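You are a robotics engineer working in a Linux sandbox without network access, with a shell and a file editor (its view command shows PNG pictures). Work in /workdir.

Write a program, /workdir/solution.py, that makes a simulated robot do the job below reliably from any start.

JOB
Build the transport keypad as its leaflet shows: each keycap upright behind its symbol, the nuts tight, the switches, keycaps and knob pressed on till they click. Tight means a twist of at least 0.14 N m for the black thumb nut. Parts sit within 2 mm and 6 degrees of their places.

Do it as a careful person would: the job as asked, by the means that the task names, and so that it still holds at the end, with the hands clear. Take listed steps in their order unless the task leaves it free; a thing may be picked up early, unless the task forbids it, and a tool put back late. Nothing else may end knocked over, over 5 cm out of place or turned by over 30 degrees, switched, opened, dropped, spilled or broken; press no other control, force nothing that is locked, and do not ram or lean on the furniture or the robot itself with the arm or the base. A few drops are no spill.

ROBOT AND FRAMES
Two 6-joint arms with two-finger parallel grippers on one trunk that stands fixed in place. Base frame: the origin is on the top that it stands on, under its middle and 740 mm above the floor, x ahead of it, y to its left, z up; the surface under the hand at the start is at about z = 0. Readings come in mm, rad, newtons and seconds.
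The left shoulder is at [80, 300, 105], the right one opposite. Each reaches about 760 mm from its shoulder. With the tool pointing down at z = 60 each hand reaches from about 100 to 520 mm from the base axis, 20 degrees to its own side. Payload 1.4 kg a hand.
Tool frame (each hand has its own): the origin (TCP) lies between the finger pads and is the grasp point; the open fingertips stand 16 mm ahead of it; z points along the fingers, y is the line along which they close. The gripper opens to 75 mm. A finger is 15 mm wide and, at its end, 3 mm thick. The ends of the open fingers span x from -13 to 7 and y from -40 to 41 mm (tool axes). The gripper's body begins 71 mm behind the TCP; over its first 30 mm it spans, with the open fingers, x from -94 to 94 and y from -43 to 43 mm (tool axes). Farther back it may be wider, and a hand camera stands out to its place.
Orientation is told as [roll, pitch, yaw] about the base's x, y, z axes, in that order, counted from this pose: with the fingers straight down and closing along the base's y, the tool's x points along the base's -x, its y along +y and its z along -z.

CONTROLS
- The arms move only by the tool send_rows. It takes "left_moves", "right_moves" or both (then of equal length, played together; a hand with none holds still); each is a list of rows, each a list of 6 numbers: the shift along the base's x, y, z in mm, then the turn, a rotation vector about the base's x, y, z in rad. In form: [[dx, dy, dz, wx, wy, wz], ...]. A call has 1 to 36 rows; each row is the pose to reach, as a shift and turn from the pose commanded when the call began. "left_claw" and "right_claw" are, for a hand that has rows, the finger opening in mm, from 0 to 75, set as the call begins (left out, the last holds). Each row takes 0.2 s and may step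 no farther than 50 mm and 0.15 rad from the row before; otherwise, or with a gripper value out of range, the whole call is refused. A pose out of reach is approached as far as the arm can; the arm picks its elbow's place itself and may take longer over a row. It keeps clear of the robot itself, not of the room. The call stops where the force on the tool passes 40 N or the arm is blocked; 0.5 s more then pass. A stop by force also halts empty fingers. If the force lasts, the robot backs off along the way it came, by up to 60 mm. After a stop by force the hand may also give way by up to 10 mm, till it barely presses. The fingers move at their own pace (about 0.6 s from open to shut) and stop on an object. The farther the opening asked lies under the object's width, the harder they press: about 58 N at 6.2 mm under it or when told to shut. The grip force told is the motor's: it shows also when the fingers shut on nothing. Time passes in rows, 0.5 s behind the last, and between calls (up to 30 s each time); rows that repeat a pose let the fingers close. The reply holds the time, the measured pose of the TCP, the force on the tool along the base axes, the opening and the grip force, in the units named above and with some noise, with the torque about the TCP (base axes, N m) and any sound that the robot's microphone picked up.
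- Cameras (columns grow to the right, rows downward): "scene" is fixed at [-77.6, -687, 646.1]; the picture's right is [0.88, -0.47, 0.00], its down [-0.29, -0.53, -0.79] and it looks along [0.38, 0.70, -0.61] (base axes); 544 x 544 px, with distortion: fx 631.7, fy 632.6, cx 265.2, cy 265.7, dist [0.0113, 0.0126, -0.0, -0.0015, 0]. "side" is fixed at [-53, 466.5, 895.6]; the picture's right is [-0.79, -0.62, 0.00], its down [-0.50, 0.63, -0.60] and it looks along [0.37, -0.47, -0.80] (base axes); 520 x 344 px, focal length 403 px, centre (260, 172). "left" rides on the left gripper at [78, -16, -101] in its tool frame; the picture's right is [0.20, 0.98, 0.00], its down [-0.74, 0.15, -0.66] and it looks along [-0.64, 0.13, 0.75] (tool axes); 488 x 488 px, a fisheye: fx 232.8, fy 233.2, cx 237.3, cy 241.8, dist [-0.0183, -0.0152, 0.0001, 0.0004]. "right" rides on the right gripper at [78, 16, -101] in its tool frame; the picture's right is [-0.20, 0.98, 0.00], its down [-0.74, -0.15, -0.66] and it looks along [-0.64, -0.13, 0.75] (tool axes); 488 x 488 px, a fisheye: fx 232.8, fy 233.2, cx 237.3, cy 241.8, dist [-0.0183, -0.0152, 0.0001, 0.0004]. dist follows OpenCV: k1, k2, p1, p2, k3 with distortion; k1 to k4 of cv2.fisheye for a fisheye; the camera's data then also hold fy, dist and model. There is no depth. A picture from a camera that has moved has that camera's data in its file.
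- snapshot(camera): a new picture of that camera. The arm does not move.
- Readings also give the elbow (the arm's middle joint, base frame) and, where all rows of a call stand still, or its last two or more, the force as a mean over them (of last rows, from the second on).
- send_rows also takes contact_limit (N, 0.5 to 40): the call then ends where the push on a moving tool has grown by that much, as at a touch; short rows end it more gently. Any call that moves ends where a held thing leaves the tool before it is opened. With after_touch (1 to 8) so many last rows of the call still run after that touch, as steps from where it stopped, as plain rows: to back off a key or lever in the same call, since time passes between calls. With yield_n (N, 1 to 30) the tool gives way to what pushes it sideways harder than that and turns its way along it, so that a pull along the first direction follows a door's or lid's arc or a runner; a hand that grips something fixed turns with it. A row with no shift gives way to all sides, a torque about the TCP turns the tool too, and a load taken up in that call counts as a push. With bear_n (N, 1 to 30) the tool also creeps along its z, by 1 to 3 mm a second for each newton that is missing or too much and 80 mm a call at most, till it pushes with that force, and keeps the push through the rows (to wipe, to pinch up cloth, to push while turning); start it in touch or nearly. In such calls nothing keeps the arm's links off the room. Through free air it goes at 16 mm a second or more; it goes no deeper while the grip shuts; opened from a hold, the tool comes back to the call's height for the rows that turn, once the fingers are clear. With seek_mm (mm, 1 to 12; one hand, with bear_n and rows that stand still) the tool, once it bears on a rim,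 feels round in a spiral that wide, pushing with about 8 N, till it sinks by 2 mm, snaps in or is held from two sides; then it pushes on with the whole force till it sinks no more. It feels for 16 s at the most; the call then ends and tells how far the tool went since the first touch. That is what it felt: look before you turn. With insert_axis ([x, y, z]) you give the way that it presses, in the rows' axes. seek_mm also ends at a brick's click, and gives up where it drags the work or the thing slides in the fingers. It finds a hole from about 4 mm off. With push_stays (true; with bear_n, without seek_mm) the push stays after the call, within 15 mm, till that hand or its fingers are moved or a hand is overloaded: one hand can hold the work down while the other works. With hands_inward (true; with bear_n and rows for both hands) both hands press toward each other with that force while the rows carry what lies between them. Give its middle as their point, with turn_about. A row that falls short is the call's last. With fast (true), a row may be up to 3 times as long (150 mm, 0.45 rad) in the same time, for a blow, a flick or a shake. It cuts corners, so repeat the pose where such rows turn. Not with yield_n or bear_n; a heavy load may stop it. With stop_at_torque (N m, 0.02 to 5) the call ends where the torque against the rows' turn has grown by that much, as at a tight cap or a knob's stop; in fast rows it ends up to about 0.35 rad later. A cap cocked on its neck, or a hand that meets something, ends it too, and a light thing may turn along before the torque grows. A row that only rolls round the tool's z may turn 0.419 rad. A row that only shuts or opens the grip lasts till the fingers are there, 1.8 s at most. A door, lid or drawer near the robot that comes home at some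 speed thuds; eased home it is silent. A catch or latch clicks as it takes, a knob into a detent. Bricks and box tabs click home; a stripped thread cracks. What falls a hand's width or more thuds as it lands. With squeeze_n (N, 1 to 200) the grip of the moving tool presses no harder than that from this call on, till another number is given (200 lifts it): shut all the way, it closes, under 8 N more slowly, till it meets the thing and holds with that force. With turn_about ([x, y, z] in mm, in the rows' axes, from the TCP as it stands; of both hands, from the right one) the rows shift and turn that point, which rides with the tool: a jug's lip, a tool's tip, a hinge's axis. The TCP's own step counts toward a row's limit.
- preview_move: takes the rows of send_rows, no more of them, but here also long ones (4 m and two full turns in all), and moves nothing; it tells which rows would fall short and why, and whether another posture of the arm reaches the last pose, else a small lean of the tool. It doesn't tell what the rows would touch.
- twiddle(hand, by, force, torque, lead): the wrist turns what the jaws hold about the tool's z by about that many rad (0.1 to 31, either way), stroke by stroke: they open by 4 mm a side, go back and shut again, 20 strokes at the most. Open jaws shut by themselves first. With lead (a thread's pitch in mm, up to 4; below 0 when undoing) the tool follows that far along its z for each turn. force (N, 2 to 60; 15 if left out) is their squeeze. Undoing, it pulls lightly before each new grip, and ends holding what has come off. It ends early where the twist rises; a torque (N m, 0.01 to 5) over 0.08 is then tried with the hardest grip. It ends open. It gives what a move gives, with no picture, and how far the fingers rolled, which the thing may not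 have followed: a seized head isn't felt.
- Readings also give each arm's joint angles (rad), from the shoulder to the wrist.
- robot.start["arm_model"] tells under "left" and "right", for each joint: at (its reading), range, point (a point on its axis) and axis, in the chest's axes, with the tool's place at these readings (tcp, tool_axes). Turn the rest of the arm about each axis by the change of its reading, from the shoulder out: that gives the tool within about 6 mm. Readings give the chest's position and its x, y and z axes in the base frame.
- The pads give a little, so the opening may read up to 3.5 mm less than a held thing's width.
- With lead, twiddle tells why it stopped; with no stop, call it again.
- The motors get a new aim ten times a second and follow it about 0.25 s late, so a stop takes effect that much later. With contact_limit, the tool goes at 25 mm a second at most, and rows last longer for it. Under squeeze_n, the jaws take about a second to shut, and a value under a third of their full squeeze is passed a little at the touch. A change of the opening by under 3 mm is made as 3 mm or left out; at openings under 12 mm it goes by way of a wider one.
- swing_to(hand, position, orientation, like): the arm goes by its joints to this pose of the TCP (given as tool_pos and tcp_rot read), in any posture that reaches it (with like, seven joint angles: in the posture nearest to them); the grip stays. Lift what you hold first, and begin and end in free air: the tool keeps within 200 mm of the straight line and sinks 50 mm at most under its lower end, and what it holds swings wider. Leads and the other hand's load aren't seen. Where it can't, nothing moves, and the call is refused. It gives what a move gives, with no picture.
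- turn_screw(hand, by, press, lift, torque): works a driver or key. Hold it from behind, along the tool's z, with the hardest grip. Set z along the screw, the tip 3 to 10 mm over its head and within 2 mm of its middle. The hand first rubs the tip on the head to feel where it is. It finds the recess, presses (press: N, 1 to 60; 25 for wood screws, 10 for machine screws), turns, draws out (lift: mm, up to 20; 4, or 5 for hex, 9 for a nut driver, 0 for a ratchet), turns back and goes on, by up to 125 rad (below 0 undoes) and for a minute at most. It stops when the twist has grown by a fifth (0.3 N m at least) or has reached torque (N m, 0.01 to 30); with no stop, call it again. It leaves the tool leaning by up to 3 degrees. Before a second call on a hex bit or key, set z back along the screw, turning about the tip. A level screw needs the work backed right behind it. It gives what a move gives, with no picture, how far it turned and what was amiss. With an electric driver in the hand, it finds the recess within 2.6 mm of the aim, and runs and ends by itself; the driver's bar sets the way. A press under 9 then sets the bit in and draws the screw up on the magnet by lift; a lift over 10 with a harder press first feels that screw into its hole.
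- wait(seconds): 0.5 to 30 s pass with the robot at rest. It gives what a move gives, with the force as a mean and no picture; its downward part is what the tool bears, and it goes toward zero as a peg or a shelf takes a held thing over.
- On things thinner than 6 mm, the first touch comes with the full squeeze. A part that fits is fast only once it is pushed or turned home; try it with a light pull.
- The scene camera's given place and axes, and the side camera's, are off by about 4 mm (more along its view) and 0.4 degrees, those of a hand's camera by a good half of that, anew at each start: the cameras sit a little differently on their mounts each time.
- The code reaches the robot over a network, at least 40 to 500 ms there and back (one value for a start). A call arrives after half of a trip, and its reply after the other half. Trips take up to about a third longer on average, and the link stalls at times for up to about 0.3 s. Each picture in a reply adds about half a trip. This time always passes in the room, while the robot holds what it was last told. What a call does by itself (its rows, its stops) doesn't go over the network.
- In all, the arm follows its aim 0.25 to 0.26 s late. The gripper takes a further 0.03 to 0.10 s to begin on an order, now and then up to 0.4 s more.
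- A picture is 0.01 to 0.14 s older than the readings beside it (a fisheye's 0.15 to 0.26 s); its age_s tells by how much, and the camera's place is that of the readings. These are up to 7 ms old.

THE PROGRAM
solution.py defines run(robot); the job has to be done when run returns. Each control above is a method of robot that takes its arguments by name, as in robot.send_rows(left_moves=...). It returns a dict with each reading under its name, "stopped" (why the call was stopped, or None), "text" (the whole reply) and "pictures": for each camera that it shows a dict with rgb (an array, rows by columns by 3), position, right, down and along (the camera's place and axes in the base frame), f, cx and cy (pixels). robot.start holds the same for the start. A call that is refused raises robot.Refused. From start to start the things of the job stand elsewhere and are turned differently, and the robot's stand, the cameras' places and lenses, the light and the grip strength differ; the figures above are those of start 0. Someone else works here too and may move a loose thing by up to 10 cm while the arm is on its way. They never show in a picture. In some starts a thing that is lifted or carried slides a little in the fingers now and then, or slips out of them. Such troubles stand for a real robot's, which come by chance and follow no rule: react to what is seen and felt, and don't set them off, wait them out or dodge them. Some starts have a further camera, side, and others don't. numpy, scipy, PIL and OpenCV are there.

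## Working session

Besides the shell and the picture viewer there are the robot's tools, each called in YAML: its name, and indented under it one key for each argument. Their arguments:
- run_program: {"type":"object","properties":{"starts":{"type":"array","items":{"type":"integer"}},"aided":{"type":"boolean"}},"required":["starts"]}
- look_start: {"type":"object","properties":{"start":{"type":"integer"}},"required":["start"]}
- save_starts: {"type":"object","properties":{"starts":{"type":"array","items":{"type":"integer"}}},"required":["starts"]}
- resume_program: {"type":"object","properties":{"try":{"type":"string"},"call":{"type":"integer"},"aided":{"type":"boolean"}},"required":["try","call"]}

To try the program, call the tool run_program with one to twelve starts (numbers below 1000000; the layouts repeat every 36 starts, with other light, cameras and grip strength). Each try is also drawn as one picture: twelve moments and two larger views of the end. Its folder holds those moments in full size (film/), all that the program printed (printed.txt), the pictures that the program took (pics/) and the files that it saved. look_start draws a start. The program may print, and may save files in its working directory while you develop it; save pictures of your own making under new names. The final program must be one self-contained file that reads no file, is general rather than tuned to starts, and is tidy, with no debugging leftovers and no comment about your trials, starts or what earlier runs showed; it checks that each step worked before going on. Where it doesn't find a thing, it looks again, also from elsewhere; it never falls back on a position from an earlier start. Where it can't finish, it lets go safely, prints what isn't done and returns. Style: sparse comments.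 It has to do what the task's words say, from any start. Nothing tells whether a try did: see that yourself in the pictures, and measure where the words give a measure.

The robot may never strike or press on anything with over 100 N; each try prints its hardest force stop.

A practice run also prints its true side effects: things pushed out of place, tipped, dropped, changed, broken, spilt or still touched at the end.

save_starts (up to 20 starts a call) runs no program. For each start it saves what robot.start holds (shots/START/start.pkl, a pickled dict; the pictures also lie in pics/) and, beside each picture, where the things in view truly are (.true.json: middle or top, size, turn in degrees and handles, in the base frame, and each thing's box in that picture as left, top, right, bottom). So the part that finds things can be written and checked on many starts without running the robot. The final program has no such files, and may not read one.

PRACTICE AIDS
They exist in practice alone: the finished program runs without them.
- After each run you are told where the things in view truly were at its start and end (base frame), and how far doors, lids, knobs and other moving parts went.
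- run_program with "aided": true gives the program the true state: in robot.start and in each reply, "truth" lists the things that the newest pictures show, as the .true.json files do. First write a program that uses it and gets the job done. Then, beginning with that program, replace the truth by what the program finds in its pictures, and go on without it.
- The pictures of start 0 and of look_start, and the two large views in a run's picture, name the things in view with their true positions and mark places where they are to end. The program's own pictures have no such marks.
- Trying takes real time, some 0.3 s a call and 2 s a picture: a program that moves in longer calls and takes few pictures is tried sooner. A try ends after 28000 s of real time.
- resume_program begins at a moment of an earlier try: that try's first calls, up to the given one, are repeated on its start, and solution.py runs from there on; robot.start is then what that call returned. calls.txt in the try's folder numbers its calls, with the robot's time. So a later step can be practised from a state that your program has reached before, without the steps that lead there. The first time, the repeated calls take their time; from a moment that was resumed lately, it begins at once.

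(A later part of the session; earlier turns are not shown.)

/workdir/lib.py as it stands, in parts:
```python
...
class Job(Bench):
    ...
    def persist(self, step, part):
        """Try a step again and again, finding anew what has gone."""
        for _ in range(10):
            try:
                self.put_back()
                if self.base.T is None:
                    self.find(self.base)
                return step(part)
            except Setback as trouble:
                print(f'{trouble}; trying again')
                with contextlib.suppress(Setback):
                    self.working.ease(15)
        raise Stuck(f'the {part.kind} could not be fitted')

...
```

run_program:
  starts: [415,416,418,419,421,424,425,426,427,428,430,431]
  aided: true

```text
start 415: the program ran to its end; ended at 1076 s after 679 calls; force stops 0; side effects: none; picture: runs/028_start415/film.png
truly, at the start (base frame, mm): keypad base middle [309.0, 23.0, 20.0], turned 175.0 degrees; circuit board middle [390.0, 424.0, 28.0], turned 137.0 degrees; switch plate middle [331.0, 349.0, 19.0], turned -89.0 degrees; black thumb nut middle [370.0, -172.0, 15.0], turned 175.0 degrees; black thumb nut middle [375.0, -221.0, 15.0], turned -162.0 degrees; key switch middle [241.0, 430.0, 16.0], turned -89.0 degrees; key switch middle [245.0, 384.0, 16.0], turned -138.0 degrees; key switch middle [244.0, 319.0, 16.0], turned -89.0 degrees; key switch middle [245.0, 263.0, 16.0], turned -89.0 degrees; key switch middle [182.0, 401.0, 16.0], turned -89.0 degrees; key switch middle [183.0, 345.0, 16.0], turned -89.0 degrees; key switch middle [176.0, 270.0, 16.0], turned -76.0 degrees; grey keycap middle [198.0, -178.0, 13.0], turned 143.0 degrees; blue keycap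 middle [270.0, -226.0, 13.0], turned -95.0 degrees; green keycap middle [193.0, -304.0, 13.0], turned -95.0 degrees; white keycap middle [255.0, -323.0, 13.0], turned -15.0 degrees
truly, at the end (base frame, mm): keypad base middle [229.0, 31.0, 20.0], turned 150.0 degrees; circuit board middle [229.0, 31.0, 30.0], turned 149.0 degrees; switch plate middle [230.0, 30.0, 27.0], turned 150.0 degrees; black thumb nut middle [130.0, 89.0, 35.0], turned 49.0 degrees; black thumb nut middle [328.0, -28.0, 35.0], turned -144.0 degrees; key switch middle [305.0, -14.0, 31.0], turned 149.0 degrees; key switch middle [245.0, 384.0, 16.0], turned -138.0 degrees; key switch middle [244.0, 319.0, 16.0], turned -89.0 degrees; key switch middle [265.0, 10.0, 31.0], turned -120.0 degrees; key switch middle [182.0, 401.0, 16.0], turned -89.0 degrees; key switch middle [183.0, 345.0, 16.0], turned -89.0 degrees; key switch middle [176.0, 270.0, 16.0], turned -76.0 degrees; grey keycap middle [305.0, -14.0, 41.0], turned 149.0 degrees; blue keycap middle [270.0, -226.0, 13.0], turned -95.0 degrees; green keycap middle [265.0, 10.0, 41.0], turned 150.0 degrees; white keycap middle [255.0, -323.0, 13.0], turned -15.0 degrees
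STUCK the knob could not be fitted

start 416: the program ran to its end; ended at 1565 s after 886 calls; force stops 20, the hardest at 52 N; side effects: none; picture: runs/028_start416/film.png
truly, at the start (base frame, mm): keypad base middle [317.0, 51.0, 20.0], turned -171.0 degrees; circuit board middle [422.0, 327.0, 29.0], turned 110.0 degrees; switch plate middle [374.0, 318.0, 19.0], turned -90.0 degrees; black thumb nut middle [399.0, -170.0, 15.0], turned -172.0 degrees; black thumb nut middle [400.0, -246.0, 15.0], turned 68.0 degrees; key switch middle [286.0, 401.0, 16.0], turned -90.0 degrees; key switch middle [286.0, 345.0, 16.0], turned -90.0 degrees; key switch middle [291.0, 302.0, 16.0], turned -46.0 degrees; key switch middle [287.0, 233.0, 16.0], turned -90.0 degrees; key switch middle [238.0, 366.0, 16.0], turned -66.0 degrees; key switch middle [226.0, 317.0, 16.0], turned -90.0 degrees; key switch middle [239.0, 260.0, 16.0], turned -13.0 degrees; grey keycap middle [232.0, -245.0, 13.0], turned -161.0 degrees; blue keycap middle [313.0, -244.0, 13.0], turned -82.0 degrees; green keycap middle [242.0, -350.0, 13.0], turned 76.0 degrees; white keycap middle [328.0, -355.0, 13.0], turned -82.0 degrees
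truly, at the end (base frame, mm): keypad base middle [90.0, -157.0, 24.0], turned -14.0 degrees; circuit board middle [90.0, -157.0, 35.0], turned -15.0 degrees; switch plate middle [90.0, -157.0, 31.0], turned -14.0 degrees; black thumb nut middle [201.0, -185.0, 48.0], turned -87.0 degrees; black thumb nut middle [-22.0, -128.0, 35.0], turned -76.0 degrees; key switch middle [286.0, 401.0, 16.0], turned -90.0 degrees; key switch middle [291.0, 302.0, 16.0], turned -46.0 degrees; key switch middle [287.0, 233.0, 16.0], turned -90.0 degrees; key switch middle [238.0, 366.0, 16.0], turned -66.0 degrees; key switch middle [226.0, 317.0, 16.0], turned -90.0 degrees; key switch middle [239.0, 260.0, 16.0], turned -13.0 degrees; grey keycap middle [245.0, -249.0, 13.0], turned -172.0 degrees; blue keycap middle [317.0, -244.0, 13.0], turned -82.0 degrees; green keycap middle [246.0, -350.0, 13.0], turned 76.0 degrees; white keycap middle [332.0, -355.0, 13.0], turned -82.0 degrees; red keycap middle [310.0, -189.0, 13.0], turned -82.0 degrees
STUCK the nut could not be fitted

start 418: the program ran to its end; ended at 2216 s after 1341 calls; force stops 0; side effects: none; picture: runs/028_start418/film.png
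truly, at the start (base frame, mm): keypad base middle [346.0, 87.0, 20.0], turned -139.0 degrees; circuit board middle [355.0, 500.0, 28.0], turned 96.0 degrees; switch plate middle [378.0, 366.0, 19.0], turned -89.0 degrees; black thumb nut middle [405.0, -125.0, 15.0], turned 174.0 degrees; black thumb nut middle [398.0, -185.0, 15.0], turned 174.0 degrees; key switch middle [288.0, 447.0, 16.0], turned -89.0 degrees; key switch middle [289.0, 391.0, 16.0], turned -89.0 degrees; key switch middle [290.0, 335.0, 16.0], turned -89.0 degrees; key switch middle [292.0, 279.0, 16.0], turned -89.0 degrees; key switch middle [228.0, 418.0, 16.0], turned -89.0 degrees; key switch middle [243.0, 351.0, 16.0], turned 172.0 degrees; key switch middle [250.0, 297.0, 16.0], turned 61.0 degrees; grey keycap middle [237.0, -140.0, 13.0], turned -96.0 degrees; blue keycap middle [304.0, -176.0, 13.0], turned -96.0 degrees; green keycap middle [225.0, -252.0, 13.0], turned -96.0 degrees; white keycap middle [291.0, -287.0, 13.0], turned -96.0 degrees
truly, at the end (base frame, mm): keypad base middle [247.0, 25.0, 20.0], turned -20.0 degrees; circuit board middle [246.0, 25.0, 30.0], turned -20.0 degrees; switch plate middle [247.0, 25.0, 27.0], turned -20.0 degrees; black thumb nut middle [138.0, 64.0, 35.0], turned 157.0 degrees; black thumb nut middle [355.0, -14.0, 35.0], turned -26.0 degrees; key switch middle [292.0, 279.0, 16.0], turned -89.0 degrees; key switch middle [295.0, 7.0, 31.0], turned 160.0 degrees; key switch middle [273.0, 15.0, 31.0], turned 70.0 degrees; key switch middle [250.0, 297.0, 16.0], turned 61.0 degrees; grey keycap middle [237.0, -140.0, 13.0], turned -96.0 degrees; blue keycap middle [304.0, -176.0, 13.0], turned -96.0 degrees; green keycap middle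 [225.0, -252.0, 13.0], turned -96.0 degrees; white keycap middle [291.0, -287.0, 13.0], turned -96.0 degrees; red keycap middle [310.0, -120.0, 13.0], turned -96.0 degrees; yellow keycap middle [273.0, 15.0, 41.0], turned -20.0 degrees; purple keycap middle [295.0, 7.0, 41.0], turned -20.0 degrees
STUCK the knob could not be fitted

start 419: the program ran to its end; ended at 1180 s after 656 calls; force stops 0; side effects: none; picture: runs/028_start419/film.png
truly, at the start (base frame, mm): keypad base middle [220.0, 62.0, 20.0], turned -28.0 degrees; circuit board middle [460.0, 466.0, 26.0], turned 29.0 degrees; switch plate middle [335.0, 387.0, 19.0], turned -89.0 degrees; black thumb nut middle [352.0, -132.0, 15.0], turned -177.0 degrees; black thumb nut middle [356.0, -192.0, 15.0], turned -177.0 degrees; key switch middle [255.0, 452.0, 16.0], turned 138.0 degrees; key switch middle [246.0, 414.0, 16.0], turned -89.0 degrees; key switch middle [247.0, 358.0, 16.0], turned -89.0 degrees; key switch middle [248.0, 302.0, 16.0], turned -89.0 degrees; key switch middle [204.0, 425.0, 16.0], turned 140.0 degrees; key switch middle [187.0, 330.0, 16.0], turned -89.0 degrees; grey keycap middle [190.0, -175.0, 13.0], turned -87.0 degrees; blue keycap middle [265.0, -215.0, 13.0], turned -163.0 degrees; green keycap middle [196.0, -287.0, 13.0], turned -87.0 degrees; white keycap middle [267.0, -311.0, 13.0], turned -87.0 degrees; red keycap middle [255.0, -125.0, 13.0], turned -172.0 degrees
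truly, at the end (base frame, mm): keypad base middle [245.0, 26.0, 20.0], turned -31.0 degrees; circuit board middle [244.0, 27.0, 30.0], turned -31.0 degrees; switch plate middle [245.0, 25.0, 27.0], turned -31.0 degrees; black thumb nut middle [344.0, -33.0, 35.0], turned 130.0 degrees; black thumb nut middle [146.0, 85.0, 35.0], turned 34.0 degrees; key switch middle [255.0, 452.0, 16.0], turned 138.0 degrees; key switch middle [246.0, 414.0, 16.0], turned -89.0 degrees; key switch middle [247.0, 358.0, 16.0], turned -89.0 degrees; key switch middle [248.0, 302.0, 16.0], turned -89.0 degrees; key switch middle [289.0, -1.0, 31.0], turned 149.0 degrees; key switch middle [269.0, 11.0, 31.0], turned 149.0 degrees; grey keycap middle [190.0, -175.0, 13.0], turned -87.0 degrees; blue keycap middle [265.0, -215.0, 13.0], turned -163.0 degrees; green keycap middle [196.0, -287.0, 13.0], turned -87.0 degrees; white keycap middle [267.0, -311.0, 13.0], turned -87.0 degrees; red keycap middle [255.0, -125.0, 13.0], turned -172.0 degrees
BUILT

start 421: the program ran to its end; ended at 1059 s after 414 calls; force stops 0; side effects: none; picture: runs/028_start421/film.png
truly, at the start (base frame, mm): keypad base middle [395.0, 69.0, 20.0], turned -60.0 degrees; circuit board middle [433.0, 389.0, 29.0], turned 66.0 degrees; switch plate middle [378.0, 356.0, 19.0], turned -91.0 degrees; black thumb nut middle [396.0, -132.0, 15.0], turned -176.0 degrees; black thumb nut middle [401.0, -192.0, 15.0], turned -176.0 degrees; key switch middle [293.0, 441.0, 16.0], turned -91.0 degrees; key switch middle [291.0, 385.0, 16.0], turned -91.0 degrees; key switch middle [300.0, 321.0, 16.0], turned -31.0 degrees; key switch middle [289.0, 273.0, 16.0], turned -91.0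 degrees; key switch middle [232.0, 415.0, 16.0], turned -91.0 degrees; key switch middle [231.0, 359.0, 16.0], turned -91.0 degrees; key switch middle [249.0, 313.0, 16.0], turned 121.0 degrees; grey keycap middle [234.0, -178.0, 13.0], turned -86.0 degrees; blue keycap middle [301.0, -214.0, 13.0], turned -97.0 degrees; green keycap middle [225.0, -294.0, 13.0], turned 67.0 degrees; white keycap middle [314.0, -297.0, 13.0], turned 115.0 degrees
truly, at the end (base frame, mm): keypad base middle [250.0, 30.0, 20.0], turned -30.0 degrees; circuit board middle [228.0, -13.0, 19.0], turned -28.0 degrees; switch plate middle [280.0, 74.0, 9.0], turned -30.0 degrees; black thumb nut middle [396.0, -132.0, 15.0], turned -176.0 degrees; black thumb nut middle [401.0, -192.0, 15.0], turned -176.0 degrees; key switch middle [293.0, 441.0, 16.0], turned -91.0 degrees; key switch middle [291.0, 385.0, 16.0], turned -91.0 degrees; key switch middle [300.0, 321.0, 16.0], turned -31.0 degrees; key switch middle [289.0, 273.0, 16.0], turned -91.0 degrees; key switch middle [232.0, 415.0, 16.0], turned -91.0 degrees; key switch middle [231.0, 359.0, 16.0], turned -91.0 degrees; key switch middle [249.0, 313.0, 16.0], turned 121.0 degrees; grey keycap middle [234.0, -178.0, 13.0], turned -86.0 degrees; blue keycap middle [301.0, -214.0, 13.0], turned -97.0 degrees; green keycap middle [225.0, -294.0, 13.0], turned 67.0 degrees; white keycap middle [314.0, -297.0, 13.0], turned 115.0 degrees
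STUCK the plate could not be fitted

start 424: the program ran to its end; ended at 1315 s after 806 calls; force stops 0; side effects: none; picture: runs/028_start424/film.png
truly, at the start (base frame, mm): keypad base middle [330.0, 42.0, 20.0], turned -29.0 degrees; circuit board middle [386.0, 475.0, 29.0], turned -75.0 degrees; switch plate middle [376.0, 373.0, 19.0], turned -89.0 degrees; black thumb nut middle [419.0, -130.0, 15.0], turned 178.0 degrees; black thumb nut middle [417.0, -190.0, 15.0], turned 178.0 degrees; key switch middle [301.0, 446.0, 16.0], turned 5.0 degrees; key switch middle [288.0, 399.0, 16.0], turned -89.0 degrees; key switch middle [289.0, 343.0, 16.0], turned -89.0 degrees; key switch middle [290.0, 287.0, 16.0], turned -89.0 degrees; key switch middle [227.0, 426.0, 16.0], turned -89.0 degrees; key switch middle [228.0, 370.0, 16.0], turned -89.0 degrees; key switch middle [229.0, 314.0, 16.0], turned -89.0 degrees; grey keycap middle [253.0, -159.0, 13.0], turned -92.0 degrees; blue keycap middle [322.0, -190.0, 13.0], turned -92.0 degrees; green keycap middle [250.0, -271.0, 13.0], turned -92.0 degrees; white keycap middle [300.0, -299.0, 13.0], turned 153.0 degrees
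truly, at the end (base frame, mm): keypad base middle [249.0, 27.0, 20.0], turned 159.0 degrees; circuit board middle [249.0, 27.0, 30.0], turned 159.0 degrees; switch plate middle [249.0, 27.0, 27.0], turned 159.0 degrees; black thumb nut middle [142.0, 68.0, 35.0], turned 4.0 degrees; black thumb nut middle [357.0, -14.0, 35.0], turned 30.0 degrees; key switch middle [330.0, -4.0, 31.0], turned -111.0 degrees; key switch middle [288.0, 399.0, 16.0], turned -89.0 degrees; key switch middle [289.0, 343.0, 16.0], turned -89.0 degrees; key switch middle [290.0, 287.0, 16.0], turned -89.0 degrees; key switch middle [227.0, 426.0, 16.0], turned -89.0 degrees; key switch middle [223.0, 37.0, 31.0], turned 159.0 degrees; key switch middle [229.0, 314.0, 16.0], turned -89.0 degrees; grey keycap middle [330.0, -4.0, 41.0], turned 159.0 degrees; blue keycap middle [322.0, -189.0, 13.0], turned -92.0 degrees; green keycap middle [250.0, -271.0, 13.0], turned -92.0 degrees; white keycap middle [300.0, -299.0, 13.0], turned 153.0 degrees
BUILT

start 425: the program ran to its end; ended at 1425 s after 797 calls; force stops 0; side effects: none; picture: runs/028_start425/film.png
truly, at the start (base frame, mm): keypad base middle [260.0, 88.0, 20.0], turned 158.0 degrees; circuit board middle [484.0, 438.0, 24.0], turned -165.0 degrees; switch plate middle [373.0, 385.0, 19.0], turned -78.0 degrees; black thumb nut middle [421.0, -133.0, 15.0], turned 180.0 degrees; black thumb nut middle [411.0, -205.0, 15.0], turned 66.0 degrees; key switch middle [296.0, 477.0, 16.0], turned -157.0 degrees; key switch middle [283.0, 401.0, 16.0], turned -85.0 degrees; key switch middle [288.0, 346.0, 16.0], turned -85.0 degrees; key switch middle [293.0, 290.0, 16.0], turned -85.0 degrees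; key switch middle [221.0, 424.0, 16.0], turned -85.0 degrees; key switch middle [226.0, 368.0, 16.0], turned -85.0 degrees; key switch middle [231.0, 312.0, 16.0], turned -85.0 degrees; grey keycap middle [256.0, -167.0, 13.0], turned -90.0 degrees; blue keycap middle [326.0, -195.0, 13.0], turned -90.0 degrees; green keycap middle [256.0, -279.0, 13.0], turned -90.0 degrees; white keycap middle [326.0, -307.0, 13.0], turned -90.0 degrees
truly, at the end (base frame, mm): keypad base middle [236.0, 28.0, 20.0], turned 149.0 degrees; circuit board middle [237.0, 29.0, 30.0], turned 149.0 degrees; switch plate middle [237.0, 29.0, 27.0], turned 149.0 degrees; black thumb nut middle [138.0, 88.0, 35.0], turned -154.0 degrees; black thumb nut middle [335.0, -31.0, 35.0], turned 176.0 degrees; key switch middle [296.0, 477.0, 16.0], turned -157.0 degrees; key switch middle [283.0, 401.0, 16.0], turned -85.0 degrees; key switch middle [213.0, 43.0, 31.0], turned 149.0 degrees; key switch middle [293.0, 290.0, 16.0], turned -85.0 degrees; key switch middle [226.0, 368.0, 16.0], turned -85.0 degrees; key switch middle [231.0, 312.0, 16.0], turned -85.0 degrees; grey keycap middle [256.0, -167.0, 13.0], turned -90.0 degrees; blue keycap middle [326.0, -195.0, 13.0], turned -90.0 degrees; green keycap middle [256.0, -279.0, 13.0], turned -90.0 degrees; white keycap middle [326.0, -307.0, 13.0], turned -89.0 degrees; red keycap middle [308.0, -147.0, 13.0], turned -82.0 degrees
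BUILT

start 426: the program ran to its end; ended at 1479 s after 945 calls; force stops 0; side effects: none; picture: runs/028_start426/film.png
truly, at the start (base frame, mm): keypad base middle [256.0, 24.0, 20.0], turned -6.0 degrees; circuit board middle [483.0, 430.0, 27.0], turned -95.0 degrees; switch plate middle [380.0, 369.0, 19.0], turned -88.0 degrees; black thumb nut middle [406.0, -139.0, 15.0], turned 107.0 degrees; black thumb nut middle [393.0, -216.0, 15.0], turned 131.0 degrees; key switch middle [289.0, 450.0, 16.0], turned -88.0 degrees; key switch middle [289.0, 408.0, 16.0], turned -66.0 degrees; key switch middle [293.0, 338.0, 16.0], turned -88.0 degrees; key switch middle [295.0, 282.0, 16.0], turned -88.0 degrees; key switch middle [246.0, 433.0, 16.0], turned -88.0 degrees; key switch middle [232.0, 364.0, 16.0], turned -88.0 degrees; key switch middle [234.0, 308.0, 16.0], turned -88.0 degrees; grey keycap middle [253.0, -146.0, 13.0], turned -100.0 degrees; blue keycap middle [300.0, -183.0, 13.0], turned 37.0 degrees; green keycap middle [233.0, -256.0, 13.0], turned -100.0 degrees; white keycap middle [287.0, -275.0, 13.0], turned 170.0 degrees
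truly, at the end (base frame, mm): keypad base middle [238.0, 30.0, 20.0], turned -31.0 degrees; circuit board middle [238.0, 30.0, 30.0], turned -31.0 degrees; switch plate middle [238.0, 29.0, 27.0], turned -31.0 degrees; black thumb nut middle [337.0, -29.0, 35.0], turned -4.0 degrees; black thumb nut middle [139.0, 88.0, 35.0], turned -7.0 degrees; key switch middle [290.0, 450.0, 16.0], turned -88.0 degrees; key switch middle [183.0, 62.0, 31.0], turned 149.0 degrees; key switch middle [293.0, 338.0, 16.0], turned -88.0 degrees; key switch middle [309.0, 299.0, 16.0], turned -84.0 degrees; key switch middle [246.0, 433.0, 16.0], turned -88.0 degrees; key switch middle [223.0, 38.0, 31.0], turned 149.0 degrees; key switch middle [234.0, 308.0, 16.0], turned -88.0 degrees; grey keycap middle [253.0, -146.0, 13.0], turned -100.0 degrees; blue keycap middle [183.0, 62.0, 41.0], turned -30.0 degrees; green keycap middle [233.0, -256.0, 13.0], turned -100.0 degrees; white keycap middle [223.0, 38.0, 41.0], turned 58.0 degrees
BUILT

start 427: the program ran to its end; ended at 1164 s after 733 calls; force stops 0; side effects: none; picture: runs/028_start427/film.png
truly, at the start (base frame, mm): keypad base middle [239.0, 92.0, 20.0], turned 140.0 degrees; circuit board middle [416.0, 475.0, 23.0], turned 178.0 degrees; switch plate middle [323.0, 366.0, 19.0], turned -91.0 degrees; black thumb nut middle [354.0, -118.0, 15.0], turned -175.0 degrees; black thumb nut middle [377.0, -175.0, 15.0], turned -75.0 degrees; key switch middle [237.0, 452.0, 16.0], turned -91.0 degrees; key switch middle [236.0, 396.0, 16.0], turned -91.0 degrees; key switch middle [235.0, 340.0, 16.0], turned -91.0 degrees; key switch middle [233.0, 284.0, 16.0], turned -91.0 degrees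; key switch middle [176.0, 425.0, 16.0], turned -91.0 degrees; key switch middle [175.0, 369.0, 16.0], turned -91.0 degrees; key switch middle [174.0, 314.0, 16.0], turned -91.0 degrees; grey keycap middle [193.0, -166.0, 13.0], turned -85.0 degrees; blue keycap middle [265.0, -188.0, 13.0], turned -85.0 degrees; green keycap middle [193.0, -266.0, 13.0], turned -71.0 degrees; white keycap middle [275.0, -299.0, 13.0], turned -85.0 degrees
truly, at the end (base frame, mm): keypad base middle [226.0, 43.0, 20.0], turned 148.0 degrees; circuit board middle [226.0, 43.0, 30.0], turned 148.0 degrees; switch plate middle [226.0, 44.0, 27.0], turned 148.0 degrees; black thumb nut middle [128.0, 104.0, 35.0], turned -159.0 degrees; black thumb nut middle [323.0, -18.0, 35.0], turned 77.0 degrees; key switch middle [299.0, -3.0, 31.0], turned 148.0 degrees; key switch middle [236.0, 396.0, 16.0], turned -91.0 degrees; key switch middle [235.0, 340.0, 16.0], turned -91.0 degrees; key switch middle [233.0, 284.0, 16.0], turned -91.0 degrees; key switch middle [176.0, 425.0, 16.0], turned -91.0 degrees; key switch middle [175.0, 369.0, 16.0], turned -91.0 degrees; key switch middle [241.0, 34.0, 31.0], turned 148.0 degrees; grey keycap middle [299.0, -3.0, 40.0], turned 148.0 degrees; blue keycap middle [265.0, -188.0, 13.0], turned -85.0 degrees; green keycap middle [193.0, -266.0, 13.0], turned -71.0 degrees; white keycap middle [241.0, 34.0, 41.0], turned -32.0 degrees
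BUILT

start 428: the program ran to its end; ended at 1704 s after 871 calls; force stops 0; side effects: none; picture: runs/028_start428/film.png
truly, at the start (base frame, mm): keypad base middle [298.0, 81.0, 20.0], turned 13.0 degrees; circuit board middle [446.0, 415.0, 28.0], turned 173.0 degrees; switch plate middle [380.0, 336.0, 19.0], turned -89.0 degrees; black thumb nut middle [396.0, -142.0, 15.0], turned 180.0 degrees; black thumb nut middle [396.0, -202.0, 15.0], turned 180.0 degrees; key switch middle [280.0, 413.0, 16.0], turned -17.0 degrees; key switch middle [291.0, 362.0, 16.0], turned -88.0 degrees; key switch middle [293.0, 306.0, 16.0], turned -88.0 degrees; key switch middle [294.0, 250.0, 16.0], turned -88.0 degrees; key switch middle [211.0, 400.0, 16.0], turned 23.0 degrees; key switch middle [227.0, 318.0, 16.0], turned -40.0 degrees; key switch middle [233.0, 276.0, 16.0], turned -88.0 degrees; grey keycap middle [231.0, -175.0, 13.0], turned -90.0 degrees; blue keycap middle [301.0, -203.0, 13.0], turned -90.0 degrees; green keycap middle [225.0, -274.0, 13.0], turned 67.0 degrees; white keycap middle [301.0, -315.0, 13.0], turned -90.0 degrees
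truly, at the end (base frame, mm): keypad base middle [246.0, 32.0, 20.0], turned 150.0 degrees; circuit board middle [246.0, 32.0, 30.0], turned 150.0 degrees; switch plate middle [246.0, 32.0, 27.0], turned 150.0 degrees; black thumb nut middle [146.0, 89.0, 35.0], turned -52.0 degrees; black thumb nut middle [345.0, -25.0, 35.0], turned 173.0 degrees; key switch middle [280.0, 413.0, 16.0], turned -17.0 degrees; key switch middle [291.0, 362.0, 16.0], turned -88.0 degrees; key switch middle [222.0, 46.0, 31.0], turned -120.0 degrees; key switch middle [262.0, 293.0, 16.0], turned -87.0 degrees; key switch middle [281.0, 12.0, 31.0], turned -30.0 degrees; key switch middle [233.0, 276.0, 16.0], turned -88.0 degrees; grey keycap middle [231.0, -175.0, 13.0], turned -90.0 degrees; blue keycap middle [301.0, -203.0, 13.0], turned -90.0 degrees; green keycap middle [281.0, 12.0, 41.0], turned 150.0 degrees; white keycap middle [301.0, -315.0, 13.0], turned -90.0 degrees; red keycap middle [301.0, -147.0, 13.0], turned -90.0 degrees
STUCK the knob could not be fitted

start 430: the program ran to its end; ended at 1283 s after 807 calls; force stops 0; side effects: none; picture: runs/028_start430/film.png
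truly, at the start (base frame, mm): keypad base middle [324.0, 89.0, 20.0], turned 14.0 degrees; circuit board middle [472.0, 422.0, 26.0], turned 3.0 degrees; switch plate middle [376.0, 385.0, 19.0], turned -93.0 degrees; black thumb nut middle [418.0, -122.0, 15.0], turned 177.0 degrees; black thumb nut middle [416.0, -182.0, 15.0], turned 177.0 degrees; key switch middle [292.0, 474.0, 16.0], turned -93.0 degrees; key switch middle [289.0, 418.0, 16.0], turned -93.0 degrees; key switch middle [286.0, 362.0, 16.0], turned -93.0 degrees; key switch middle [283.0, 306.0, 16.0], turned -93.0 degrees; key switch middle [249.0, 450.0, 16.0], turned -84.0 degrees; key switch middle [228.0, 393.0, 16.0], turned -93.0 degrees; key switch middle [240.0, 344.0, 16.0], turned 13.0 degrees; grey keycap middle [245.0, -163.0, 13.0], turned 166.0 degrees; blue keycap middle [335.0, -196.0, 13.0], turned -59.0 degrees; green keycap middle [247.0, -260.0, 13.0], turned -93.0 degrees; white keycap middle [315.0, -291.0, 13.0], turned -93.0 degrees
truly, at the end (base frame, mm): keypad base middle [179.0, -13.0, 20.0], turned -121.0 degrees; circuit board middle [179.0, -12.0, 30.0], turned -121.0 degrees; switch plate middle [179.0, -13.0, 27.0], turned -121.0 degrees; black thumb nut middle [121.0, -112.0, 35.0], turned 20.0 degrees; black thumb nut middle [238.0, 86.0, 35.0], turned -24.0 degrees; key switch middle [292.0, 474.0, 16.0], turned -93.0 degrees; key switch middle [289.0, 418.0, 16.0], turned -93.0 degrees; key switch middle [188.0, 3.0, 31.0], turned 59.0 degrees; key switch middle [200.0, 22.0, 31.0], turned 59.0 degrees; key switch middle [249.0, 450.0, 16.0], turned -84.0 degrees; key switch middle [228.0, 393.0, 16.0], turned -93.0 degrees; key switch middle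 [240.0, 344.0, 16.0], turned 13.0 degrees; grey keycap middle [246.0, -164.0, 13.0], turned 166.0 degrees; blue keycap middle [335.0, -196.0, 13.0], turned -59.0 degrees; green keycap middle [200.0, 22.0, 41.0], turned -121.0 degrees; white keycap middle [188.0, 3.0, 41.0], turned 58.0 degrees
BUILT

start 431: the program ran to its end; ended at 343 s after 126 calls; force stops 0; side effects: none; picture: runs/028_start431/film.png
truly, at the start (base frame, mm): keypad base middle [338.0, 67.0, 20.0], turned -175.0 degrees; circuit board middle [500.0, 355.0, 21.0], turned 164.0 degrees; switch plate middle [379.0, 367.0, 19.0], turned -90.0 degrees; black thumb nut middle [398.0, -115.0, 15.0], turned -176.0 degrees; black thumb nut middle [402.0, -175.0, 15.0], turned -176.0 degrees; key switch middle [291.0, 451.0, 16.0], turned -90.0 degrees; key switch middle [309.0, 382.0, 16.0], turned 177.0 degrees; key switch middle [291.0, 339.0, 16.0], turned -90.0 degrees; key switch middle [291.0, 283.0, 16.0], turned -90.0 degrees; key switch middle [231.0, 423.0, 16.0], turned -90.0 degrees; key switch middle [231.0, 367.0, 16.0], turned -90.0 degrees; key switch middle [231.0, 311.0, 16.0], turned -90.0 degrees; grey keycap middle [235.0, -159.0, 13.0], turned -86.0 degrees; blue keycap middle [303.0, -169.0, 13.0], turned -73.0 degrees; green keycap middle [242.0, -271.0, 13.0], turned -86.0 degrees; white keycap middle [314.0, -294.0, 13.0], turned -86.0 degrees
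truly, at the end (base frame, mm): keypad base middle [251.0, 28.0, 20.0], turned 159.0 degrees; circuit board middle [233.0, -14.0, 21.0], turned 161.0 degrees; switch plate middle [379.0, 367.0, 19.0], turned -90.0 degrees; black thumb nut middle [398.0, -115.0, 15.0], turned -176.0 degrees; black thumb nut middle [402.0, -175.0, 15.0], turned -176.0 degrees; key switch middle [291.0, 451.0, 16.0], turned -90.0 degrees; key switch middle [291.0, 339.0, 16.0], turned -90.0 degrees; key switch middle [291.0, 283.0, 16.0], turned -90.0 degrees; key switch middle [231.0, 423.0, 16.0], turned -90.0 degrees; key switch middle [231.0, 367.0, 16.0], turned -90.0 degrees; key switch middle [231.0, 311.0, 16.0], turned -90.0 degrees; grey keycap middle [235.0, -159.0, 13.0], turned -86.0 degrees; blue keycap middle [303.0, -169.0, 13.0], turned -73.0 degrees; green keycap middle [242.0, -271.0, 13.0], turned -86.0 degrees; white keycap middle [314.0, -295.0, 13.0], turned -86.0 degrees; red keycap middle [303.0, -127.0, 13.0], turned -86.0 degrees
STUCK the board could not be fitted
```

```bash
cd /workdir; for d in runs/028_start*; do echo "== ${d#*start}"; grep -h 'PLAN\|DROP\|!!\|STUCK\|CRASH\|== salvage\|# snatch\|== tip_over\|== find\|# feel' $d/out.txt | sed 's/; trying again//; s/ t[0-9]*\]//; s/\[//; s/ cpu.*//; s/!! the//; s/== //; s/  */ /g' | sed 's/\(# snatch [a-z]* [0-9.]*\).*/\1/' | cut -c1-70 | tr '\n' ';' | cut -c1-1500; echo; done
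```

```text
== 415
0 PLAN ['plate', 'switch', 'nut', 'knob'];109 plate slipped out;110 find plate;155 DROP nut [342. -41. 55.] [-129. 7. 55.];155 nut slipped out;156 find nut;168 # feel 12.50;169 nut lies upside down;170 tip_over nut;189 find nut;191 tip_over nut;212 find nut;222 # feel 21.10;551 DROP switch [281. 82. 46.] [-13. -70. 46.];551 switch slipped out;552 find switch;643 DROP knob [163. 70. 54.] [81. 0. 54.];643 knob slipped out;644 find knob;646 !! no way to move the knob;647 find knob;647 salvage knob [178.64 97.92 8. ];655 # snatch knob 0.00;661 tip_over knob;663 way was blocked;664 tip_over knob;665 way was blocked;666 tip_over knob;667 way was blocked;668 tip_over knob;669 way was blocked;670 tip_over knob;671 way was blocked;672 tip_over knob;673 way was blocked;674 tip_over knob;675 way was blocked;676 tip_over knob;677 way was blocked;678 STUCK the knob could not be fitted;

== 416
0 PLAN ['board', 'grey', 'switch', 'nut'];78 board slipped out;79 find board;94 DROP board [294. 84. 80.] [-150. -79. 80.];94 board slipped out;95 find board;141 plate slipped out;142 find plate;172 base is not where it was;173 find base;194 DROP nut [305. -4. 50.] [-115. 2. 50.];194 nut slipped out;195 find nut;208 # feel 13.10;209 nut lies upside down;210 tip_over nut;231 find nut;233 tip_over nut;257 find nut;266 # feel 20.90;312 base is not where it was;313 find base;326 base is not where it was;327 find base;339 base is not where it was;340 find base;352 base is not where it was;353 find base;563 nut is not on its seat;564 find nut;570 salvage nut [ 106.96 -115.06 45.27];576 # snatch nut 20.70;588 find nut;596 # feel 21.00;633 nut is not on its seat;634 find nut;640 salvage nut [ 105.9 -114.26 45.7 ];646 # snatch nut 21.10;658 find nut;666 # feel 21.40;688 nut is not on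 its seat;689 find nut;695 salvage nut [ 105.87 -113.43 45.52];701 # snatch nut 20.90;718 find nut;724 salvage nut [ 180.46 -199.75 14.81];732 # snatch nut 34.80;734 salvage nut [ 175.17 -184.01 15.11];745 # snatch nut 0.00;747 salvage nut [ 189.83 -180.16 14.77];753 # snatch nut 0.00;761 salvage nut [ 221.15 -140.9 12.07];768 # snatch nut 0.00;770 salvage nut [ 202.73 -117.74 7.98];781 # snatch nut 21.00;794 find nut;800 salvage nut [ 204.3 -185.59 15.19];811 # snatch nut 50.00;813 salvage nut [ 214.64 -195.97 14.78];814 way was blocked;815 find nut;815 salvage nut [ 214.64 -195.97 14.78];826 # snatch nut

== 418
0 PLAN ['board', 'switch', 'nut', 'knob'];81 DROP board [388. 236. 73.] [ 60. 241. 74.];81 board slipped out;82 find board;94 board is not held right;95 find board;327 DROP nut [ 387. -155. 56.] [ 193. -128. 56.];327 nut slipped out;328 find nut;336 # feel 20.80;500 DROP switch [274. 19. 52.] [29. -0. 52.];500 switch slipped out;501 find switch;507 salvage switch [272.93 18.5 32.99];513 # snatch switch 13.90;525 find switch;644 DROP knob [334. -13. 68.] [ 96. -10. 68.];644 knob slipped out;645 find knob;669 salvage knob [324.07 -2.51 44.48];681 # snatch knob 16.80;696 find knob;698 tip_over knob;721 tip_over knob;742 find knob;750 knob is not where it was;751 find knob;751 salvage knob [400.43 179.5 8.01];757 # snatch knob 31.00;769 find knob;771 tip_over knob;771 !! no way to move the knob;772 find knob;772 salvage knob [429.63 133.84 8. ];781 # snatch knob 31.00;793 find knob;799 tip_over knob;819 tip_over knob;821 knob is not where it was;822 find knob;828 knob lies otherwise than thought;829 tip_over knob;832 knob is not where it was;833 find knob;833 salvage knob [399.4 182.07 8.01];841 # snatch knob 31.40;854 find knob;966 knob does not go on;1086 knob does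 not go on;1205 knob does not go on;1327 knob does not go on;1328 STUCK the knob could not be fitted;

== 419
0 PLAN ['board', 'yellow', 'purple', 'knob'];77 board slipped out;78 find board;120 plate slipped out;121 find plate;503 DROP yellow [ 199. -119. 27.] [ 46. -146. 27.];503 yellow slipped out;504 find yellow;544 DROP purple [294. -69. 69.] [103. -53. 70.];544 purple slipped out;545 find purple;547 !! no way to move the purple;548 find purple;548 salvage purple [295.09 -68.75 8. ];559 # snatch purple 14.70;572 find purple;623 DROP knob [ 363. -190. 71.] [ 223. -124. 71.];623 knob slipped out;624 find knob;

== 421
0 PLAN ['plate', 'green', 'nut', 'knob'];111 DROP plate [267. 57. 58.] [ 1. 32. 58.];111 plate slipped out;112 find plate;122 !! no way to move the plate;123 find plate;262 plate does not go on;274 plate did not stay;275 find plate;293 !! no way to move the plate;294 find plate;328 !! no way to move the plate;329 find plate;347 !! no way to move the plate;348 find plate;372 !! no way to move the plate;373 find plate;391 !! no way to move the plate;392 find plate;412 !! no way to move the plate;413 STUCK the plate could not be fitted;

== 424
0 PLAN ['switch', 'nut', 'nut'];138 DROP nut [357. -29. 52.] [-123. 19. 52.];138 nut slipped out;139 find nut;145 !! no way to move the nut;146 find nut;146 salvage nut [374. -30.16 8. ];153 # snatch nut 0.00;161 salvage nut [357.71 -26.78 35. ];168 # snatch nut 21.10;181 find nut;194 # feel 21.40;218 base is not where it was;219 find base;372 DROP nut [168. 53. 57.] [84. 5. 56.];372 nut slipped out;373 find nut;379 salvage nut [166.26 42.08 36.05];386 # snatch nut 22.10;399 find nut;401 tip_over nut;412 nut is not held right;413 find nut;413 salvage nut [140.52 -22.92 8.06];419 # snatch nut 22.10;431 find nut;444 # feel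 20.90;605 DROP switch [338. 13. 52.] [-91. -16. 53.];605 switch slipped out;606 find switch;612 salvage switch [340.97 9.9 33.01];619 # snatch switch 14.70;632 find switch;

== 425
0 PLAN ['board', 'nut', 'yellow', 'purple'];59 base did not stay;60 find base;103 DROP board [220. 5. 55.] [ 0. 28. 55.];103 board slipped out;104 find board;185 DROP nut [ 384. -116. 55.] [-201. 51. 55.];185 nut slipped out;186 find nut;194 # feel 20.90;613 DROP yellow [211. -56. 43.] [-23. 88. 43.];613 yellow slipped out;614 find yellow;661 DROP purple [260. -86. 72.] [-80. 88. 72.];661 purple slipped out;662 find purple;664 tip_over purple;683 find purple;685 tip_over purple;706 find purple;

== 426
0 PLAN ['board', 'blue', 'switch', 'nut'];79 DROP board [254. 60. 54.] [ 1. 35. 54.];79 board slipped out;80 find board;124 plate slipped out;125 find plate;351 DROP nut [335. -28. 50.] [116. 0. 50.];351 nut slipped out;352 find nut;360 # feel 21.00;518 DROP switch [233. 106. 48.] [-39. 68. 47.];518 switch slipped out;519 find switch;525 tip_over switch;552 tip_over switch;554 switch is not where it was;555 find switch;561 salvage switch [339.55 341.12 13. ];567 # snatch switch 14.60;581 find switch;587 tip_over switch;589 switch is not where it was;590 find switch;590 salvage switch [357.21 382. 16. ];596 # snatch switch 19.60;608 find switch;614 tip_over switch;616 switch is not where it was;617 find switch;617 salvage switch [404.32 405.24 16. ];625 # snatch switch 14.70;637 find switch;641 tip_over switch;664 tip_over switch;689 find switch;691 tip_over switch;716 find switch;795 DROP blue [177. 57. 52.] [-62. -2. 52.];795 blue slipped out;796 find blue;802 salvage blue [179.37 63. 43.05];812 # snatch blue 15.30;825 find blue;

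== 427
0 PLAN ['plate', 'nut', 'white', 'nut'];103 plate lies otherwise than thought;120 DROP plate [328. 285. 78.] [ 27. -260. 78.];120 plate slipped out;121 find plate;163 DROP nut [ 349. -137. 55.] [-202. 95. 55.];163 nut slipped out;164 find nut;172 # feel 21.00;342 DROP nut [267. -61. 27.] [-93. 68. 27.];342 nut slipped out;343 find nut;356 # feel 21.00;638 DROP white [234. 38. 49.] [-19. -0. 49.];638 white slipped out;639 find white;645 salvage white [235.7 43.47 43.01];654 # snatch white 16.50;667 find white;

== 428
0 PLAN ['board', 'nut', 'nut', 'knob'];80 DROP board [236. 3. 66.] [-1. 30. 66.];80 board slipped out;81 find board;150 DROP nut [352. -22. 54.] [-115. -4. 54.];150 nut slipped out;151 find nut;157 salvage nut [352.99 -16.46 37.91];168 # snatch nut 21.20;181 find nut;192 # feel 20.90;347 DROP nut [154. 88. 48.] [111. -1. 48.];347 nut slipped out;348 find nut;354 salvage nut [165.49 86.65 36.31];361 # snatch nut 22.30;373 find nut;375 tip_over nut;399 find nut;413 # feel 20.90;710 DROP knob [316. -92. 49.] [-122. 73. 49.];710 knob slipped out;711 find knob;713 tip_over knob;740 tip_over knob;742 knob is not where it was;743 find knob;747 knob is not where it was;748 find knob;748 salvage knob [ 255.89 -110.5 16.01];756 # snatch knob 31.30;769 find knob;773 knob is not where it was;774 find knob;774 salvage knob [ 199.49 -120.13 16.01];780 # snatch knob 31.30;791 find knob;793 tip_over knob;795 knob is not where it was;796 find knob;796 salvage knob [268.31 -86.37 8. ];802 # snatch knob 0.00;806 tip_over knob;808 knob is not where it was;809 find knob;809 salvage knob [259.24 -86.42 8. ];817 # snatch knob 0.00;821 tip_over knob;823 knob is not where it was;824 find knob;824 salvage knob [242.76 -86.56 8. ];830 # snatch knob 0.00;841 knob lies otherwise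 than thought;842 tip_over knob;845 knob is not where it was;846 find knob;846 salvage knob [125.63 -0.77 8.01];853 # snatch knob 31.00;864 find knob;866 tip_over knob;869 knob is not where it was;870 STUCK the knob could not be f

== 430
0 PLAN ['knob', 'nut', 'nut'];64 base did not stay;65 find base;91 base did not stay;92 find base;116 base did not stay;117 find base;141 base did not stay;142 find base;169 base did not stay;170 find base;276 DROP nut [269. 41. 55.] [-94. 54. 55.];276 nut slipped out;277 find nut;290 # feel 21.10;450 DROP nut [285. -91. 55.] [ 11. 133. 55.];450 nut slipped out;451 find nut;464 # feel 21.10;747 DROP knob [ 405. -263. 51.] [ 99. 324. 51.];747 knob slipped out;748 find knob;752 knob lies otherwise than thought;753 tip_over knob;755 knob is not where it was;756 find knob;756 salvage knob [ 404.88 -264.72 16. ];763 # snatch knob 30.70;775 find knob;

== 431
0 PLAN ['board', 'nut', 'nut', 'knob'];85 DROP board [240. 1. 64.] [ 0. 30. 64.];85 board slipped out;86 find board;100 board is not held right;101 find board;103 !! no way to move the base;104 find base;106 !! no way to move the base;107 find base;109 !! no way to move the base;110 find base;112 !! no way to move the base;113 find base;115 !! no way to move the base;116 find base;118 !! no way to move the base;119 find base;121 !! no way to move the base;122 find base;124 !! no way to move the base;125 STUCK the board could not be fitted;
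```

```bash
cd /workdir; sel(){ awk -F'[][ ]' -v a=$2 -v b=$3 '$2>=a&&$2<=b' runs/028_start$1/out.txt | cut -c1-${4:-210}; }; echo 415; sel 415 105 110; echo 416; sel 416 74 79; sel 416 137 142; echo 419; sel 419 73 78; sel 419 116 121; echo 426; sel 426 120 125
```

```text
415
[105 t204] l 1  [335.4 346.6  32.3] y91.3 t0.1 F [-0.1  0.1  0.3] Tz 0.01 w 63.40 0.10
[106 t206] l 6 {'n': 30, 'claw': 0.0} [335.8 346.6  31.2] y91.3 t0.1 F [0.7 0.4 0.6] Tz -0.02 w 49.50 30.40
[106 t206] # grip plate -0.50 [-0.55  0.06  0.87 -0.17 -0.03 -0.11]
[107 t208] l 5  [335.3 346.4  48.4] y91.4 t0.5 F [-0.9  0.3 -2.1] Tz 0.03 w 49.50 29.90
[108 t209] l 1  [335.8 346.5  53.7] y91.4 t0.5 F [ 1.4 -0.5 -1.1] Tz 0.02 w 49.50 30.20
[108 t209] # route 2.00 2.00 70 (0, 500)
[109 t214] l 29  [335.5 156.1  89.4] y27.9 t0.7 F [ 2.6 -0.6  0.7] Tz 0.04 w 21.40 0.10 stopped in row 16 (left hand): the held thing left the tool; the commanded pose is now the measured one
[109 t214] !! the plate slipped out; trying again
[110 t215] l 1  [334.8 156.  102.7] y28.1 t0.4 F [-3.7  1.2 -0.3] Tz 0.00 w 0.00 20.40
[110 t215] == fit_on plate cpu62
[110 t215] == find plate cpu62
[110 t215] # route 9.00 9.00 30 (0, 500)
416
[74 t167]   fit board 0.83 337 s7 [ 0.63  0.14  0.78 -0.08  0.11  0.05] sd [0.33 0.39 0.39] 0.05s
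[75 t168] l 1  [437.6 268.   32.2] y-70.3 t11.6 F [-1.4 -0.7  0.8] Tz 0.03 w 63.60 0.00
[76 t169] l 1  [437.2 268.2  32. ] y-70.3 t11.5 F [ 0.2 -0.1  0.9] Tz 0.03 w 63.60 0.00
[77 t172] l 6 {'n': 30, 'claw': 0.0} [437.1 267.5  31.5] y-70.3 t11.8 F [ 0.2 -0.   1. ] Tz 0.01 w 49.00 29.30
[77 t172] # grip board -1.00 [-0.79 -0.8   0.25  0.11 -0.11  0.19]
[78 t174] l 5  [438.4 267.2  47.7] y-70.3 t11.6 F [-2.8  0.  -1.4] Tz 0.01 w 20.40 0.00 stopped in row 5 (left hand): the held thing left the tool; the commanded pose is now the measured one
[78 t174] !! the board slipped out; trying again
[79 t175] l 1  [437.6 267.4  59.4] y-70.3 t11.6 F [-0.6 -0.2 -2.3] Tz 0.03 w 0.00 38.20
[79 t175] == fit_on board cpu59
[79 t175] == find board cpu59
[79 t175] # route 9.00 9.00 30 (0, 500)
[137 t283] l 1  [371.8 312.5  31.4] y89.7 t0.1 F [ 1.   0.7 -0.8] Tz -0.05 w 63.70 0.00
[138 t284] l 1  [371.9 313.3  31.2] y89.9 t0.1 F [ 0.8  0.1 -0.2] Tz -0.03 w 63.70 0.00
[139 t285] l 3  [371.9 313.1  31.4] y89.9 t0.1 F [ 1.   0.2 -0.6] Tz -0.01 w 63.70 0.20
[140 t287] l 6 {'n': 30, 'claw': 0.0} [371.6 312.8  31.3] y90.0 t0.1 F [-0.4 -0.1 -0.2] Tz -0.01 w 49.50 30.10
[140 t287] # grip plate -0.50 [-0.41  0.02  0.77 -0.06  0.1  -0.09]
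[141 t290] l 5  [372.2 313.   51.9] y90.3 t0.2 F [-0.5  0.2  0.6] Tz -0.01 w 25.70 0.00 stopped in row 5 (left hand): the held thing left the tool; the commanded pose is now the measured one
[141 t290] !! the plate slipped out; trying again
[142 t290] l 1  [371.6 312.6  64.4] y90.2 t0.2 F [3.9 0.4 0.6] Tz 0.00 w 0.00 0.00
[142 t290] == fit_on plate cpu95
[142 t290] == find plate cpu95
[142 t290] # route 9.00 9.00 30 (0, 500)
419
[73 t176] l 1  [443.6 471.5  29.6] y29.0 t6.6 F [1.3 0.5 0.4] Tz -0.01 w 63.70 0.00 head pan, tilt: [0.185, 1.082]
[74 t178] l 6 {'n': 30, 'claw': 0.0} [444.5 472.6  27.8] y28.9 t6.7 F [-0.5 -0.3  0. ] Tz -0.02 w 49.00 29.10 head pan, tilt: [0.185, 1.082]
[74 t178] # grip board -1.00 [-0.88  0.79  1.77 -0.16  0.02 -0.01]
[75 t180] l 5  [443.6 472.4  43.7] y28.9 t6.4 F [-0.2 -0.3 -1.4] Tz -0.03 w 49.00 28.70 head pan, tilt: [0.185, 1.082]
[76 t181] l 1  [444.9 472.   52.8] y28.8 t6.5 F [6.6 2.  0.6] Tz 0.03 w 49.00 28.70 head pan, tilt: [0.185, 1.082]
[76 t181] # route 1.55 1.55 54 (0, 280)
[77 t186] l 19  [323.1 465.7  83. ] y28.9 t6.8 F [-1.9 -1.5 -1.1] Tz 0.02 w 19.90 0.10 head pan, tilt: [0.185, 1.082] stopped in row 12 (left hand): the held thing left the tool; the commanded pose is now the m
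[77 t186] !! the board slipped out; trying again
[78 t186] l 1  [323.1 465.8  95.5] y29.1 t6.6 F [ 0.4 -0.3 -1.5] Tz -0.03 w 0.30 0.10 head pan, tilt: [0.185, 1.082]
[78 t186] == fit_on board cpu56
[78 t186] == find board cpu56
[78 t186] # route 9.00 9.00 30 (0, 500)
[116 t262] l 1  [321.6 391.2  32.6] y-89.1 t0.4 F [-0.1 -0.1  0.4] Tz 0.00 w 63.30 0.10 head pan, tilt: [0.185, 1.082]
[117 t265] l 6 {'n': 30, 'claw': 0.0} [321.4 391.1  31.4] y-89.3 t0.4 F [-0.1 -0.1  0.6] Tz -0.02 w 49.30 29.70 head pan, tilt: [0.185, 1.082]
[117 t265] # grip plate -0.70 [-0.5   0.31  0.78  0.   -0.45  0.4 ]
[118 t266] l 5  [320.2 391.1  48.7] y-89.3 t0.6 F [ 0.2  0.5 -1.4] Tz 0.01 w 49.30 29.90 head pan, tilt: [0.185, 1.082]
[119 t267] l 1  [321.6 392.1  54.7] y-88.7 t0.3 F [0.9 0.1 0. ] Tz 0.00 w 49.30 30.00 head pan, tilt: [0.185, 1.082]
[119 t267] # route 2.00 2.00 70 (0, 500)
[120 t272] l 30  [331.4 344.5  89. ] y-78.6 t0.6 F [-2.   0.1 -0.8] Tz -0.02 w 0.00 39.80 head pan, tilt: [0.185, 1.082] stopped in row 8 (left hand): the held thing left the tool; the commanded pose is now the
[120 t272] !! the plate slipped out; trying again
[121 t273] l 1  [332.5 344.4 101.6] y-78.7 t0.5 F [-1.6 -0.7 -1.7] Tz -0.03 w 0.00 39.40 head pan, tilt: [0.185, 1.082]
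[121 t273] == fit_on plate cpu78
[121 t273] == find plate cpu78
[121 t273] # route 9.00 9.00 30 (0, 500)
426
[120 t238] l 1  [374.2 369.6  32. ] y-87.9 t0.5 F [-0.3 -0.   0.6] Tz -0.01 w 63.80 0.00 head pan, tilt: [0.209, 1.0]
[121 t240] l 6 {'n': 30, 'claw': 0.0} [374.4 369.7  31.7] y-88.0 t0.5 F [-0.9 -0.6  0.5] Tz 0.00 w 49.60 25.80 head pan, tilt: [0.209, 1.0]
[121 t240] # grip plate -0.40 [ 0.72  0.42  0.21 -0.22 -0.01  0.18]
[122 t242] l 5  [373.6 369.7  47.5] y-88.1 t0.1 F [-0.2 -0.4 -0.6] Tz -0.01 w 49.60 25.80 head pan, tilt: [0.209, 1.0]
[123 t243] l 1  [374.8 369.6  53.9] y-87.7 t0.4 F [ 0.4 -1.4 -1.4] Tz -0.03 w 49.60 25.90 head pan, tilt: [0.209, 1.0]
[123 t243] # route 2.00 2.00 70 (0, 500)
[124 t248] l 28  [312.5 141.8  88.5] y-45.8 t0.4 F [ 2.9 -1.4  0.1] Tz -0.03 w 30.00 0.00 head pan, tilt: [0.209, 1.0] stopped in row 18 (left hand): the held thing left the tool; the commanded pose is now the 
[124 t248] !! the plate slipped out; trying again
[125 t249] l 1  [313.8 141.1 102.4] y-45.8 t0.5 F [0.2 0.  0.8] Tz -0.01 w 9.80 0.10 head pan, tilt: [0.209, 1.0]
[125 t249] == fit_on plate cpu75
[125 t249] == find plate cpu75
[125 t249] # route 9.00 9.00 30 (0, 500)
```

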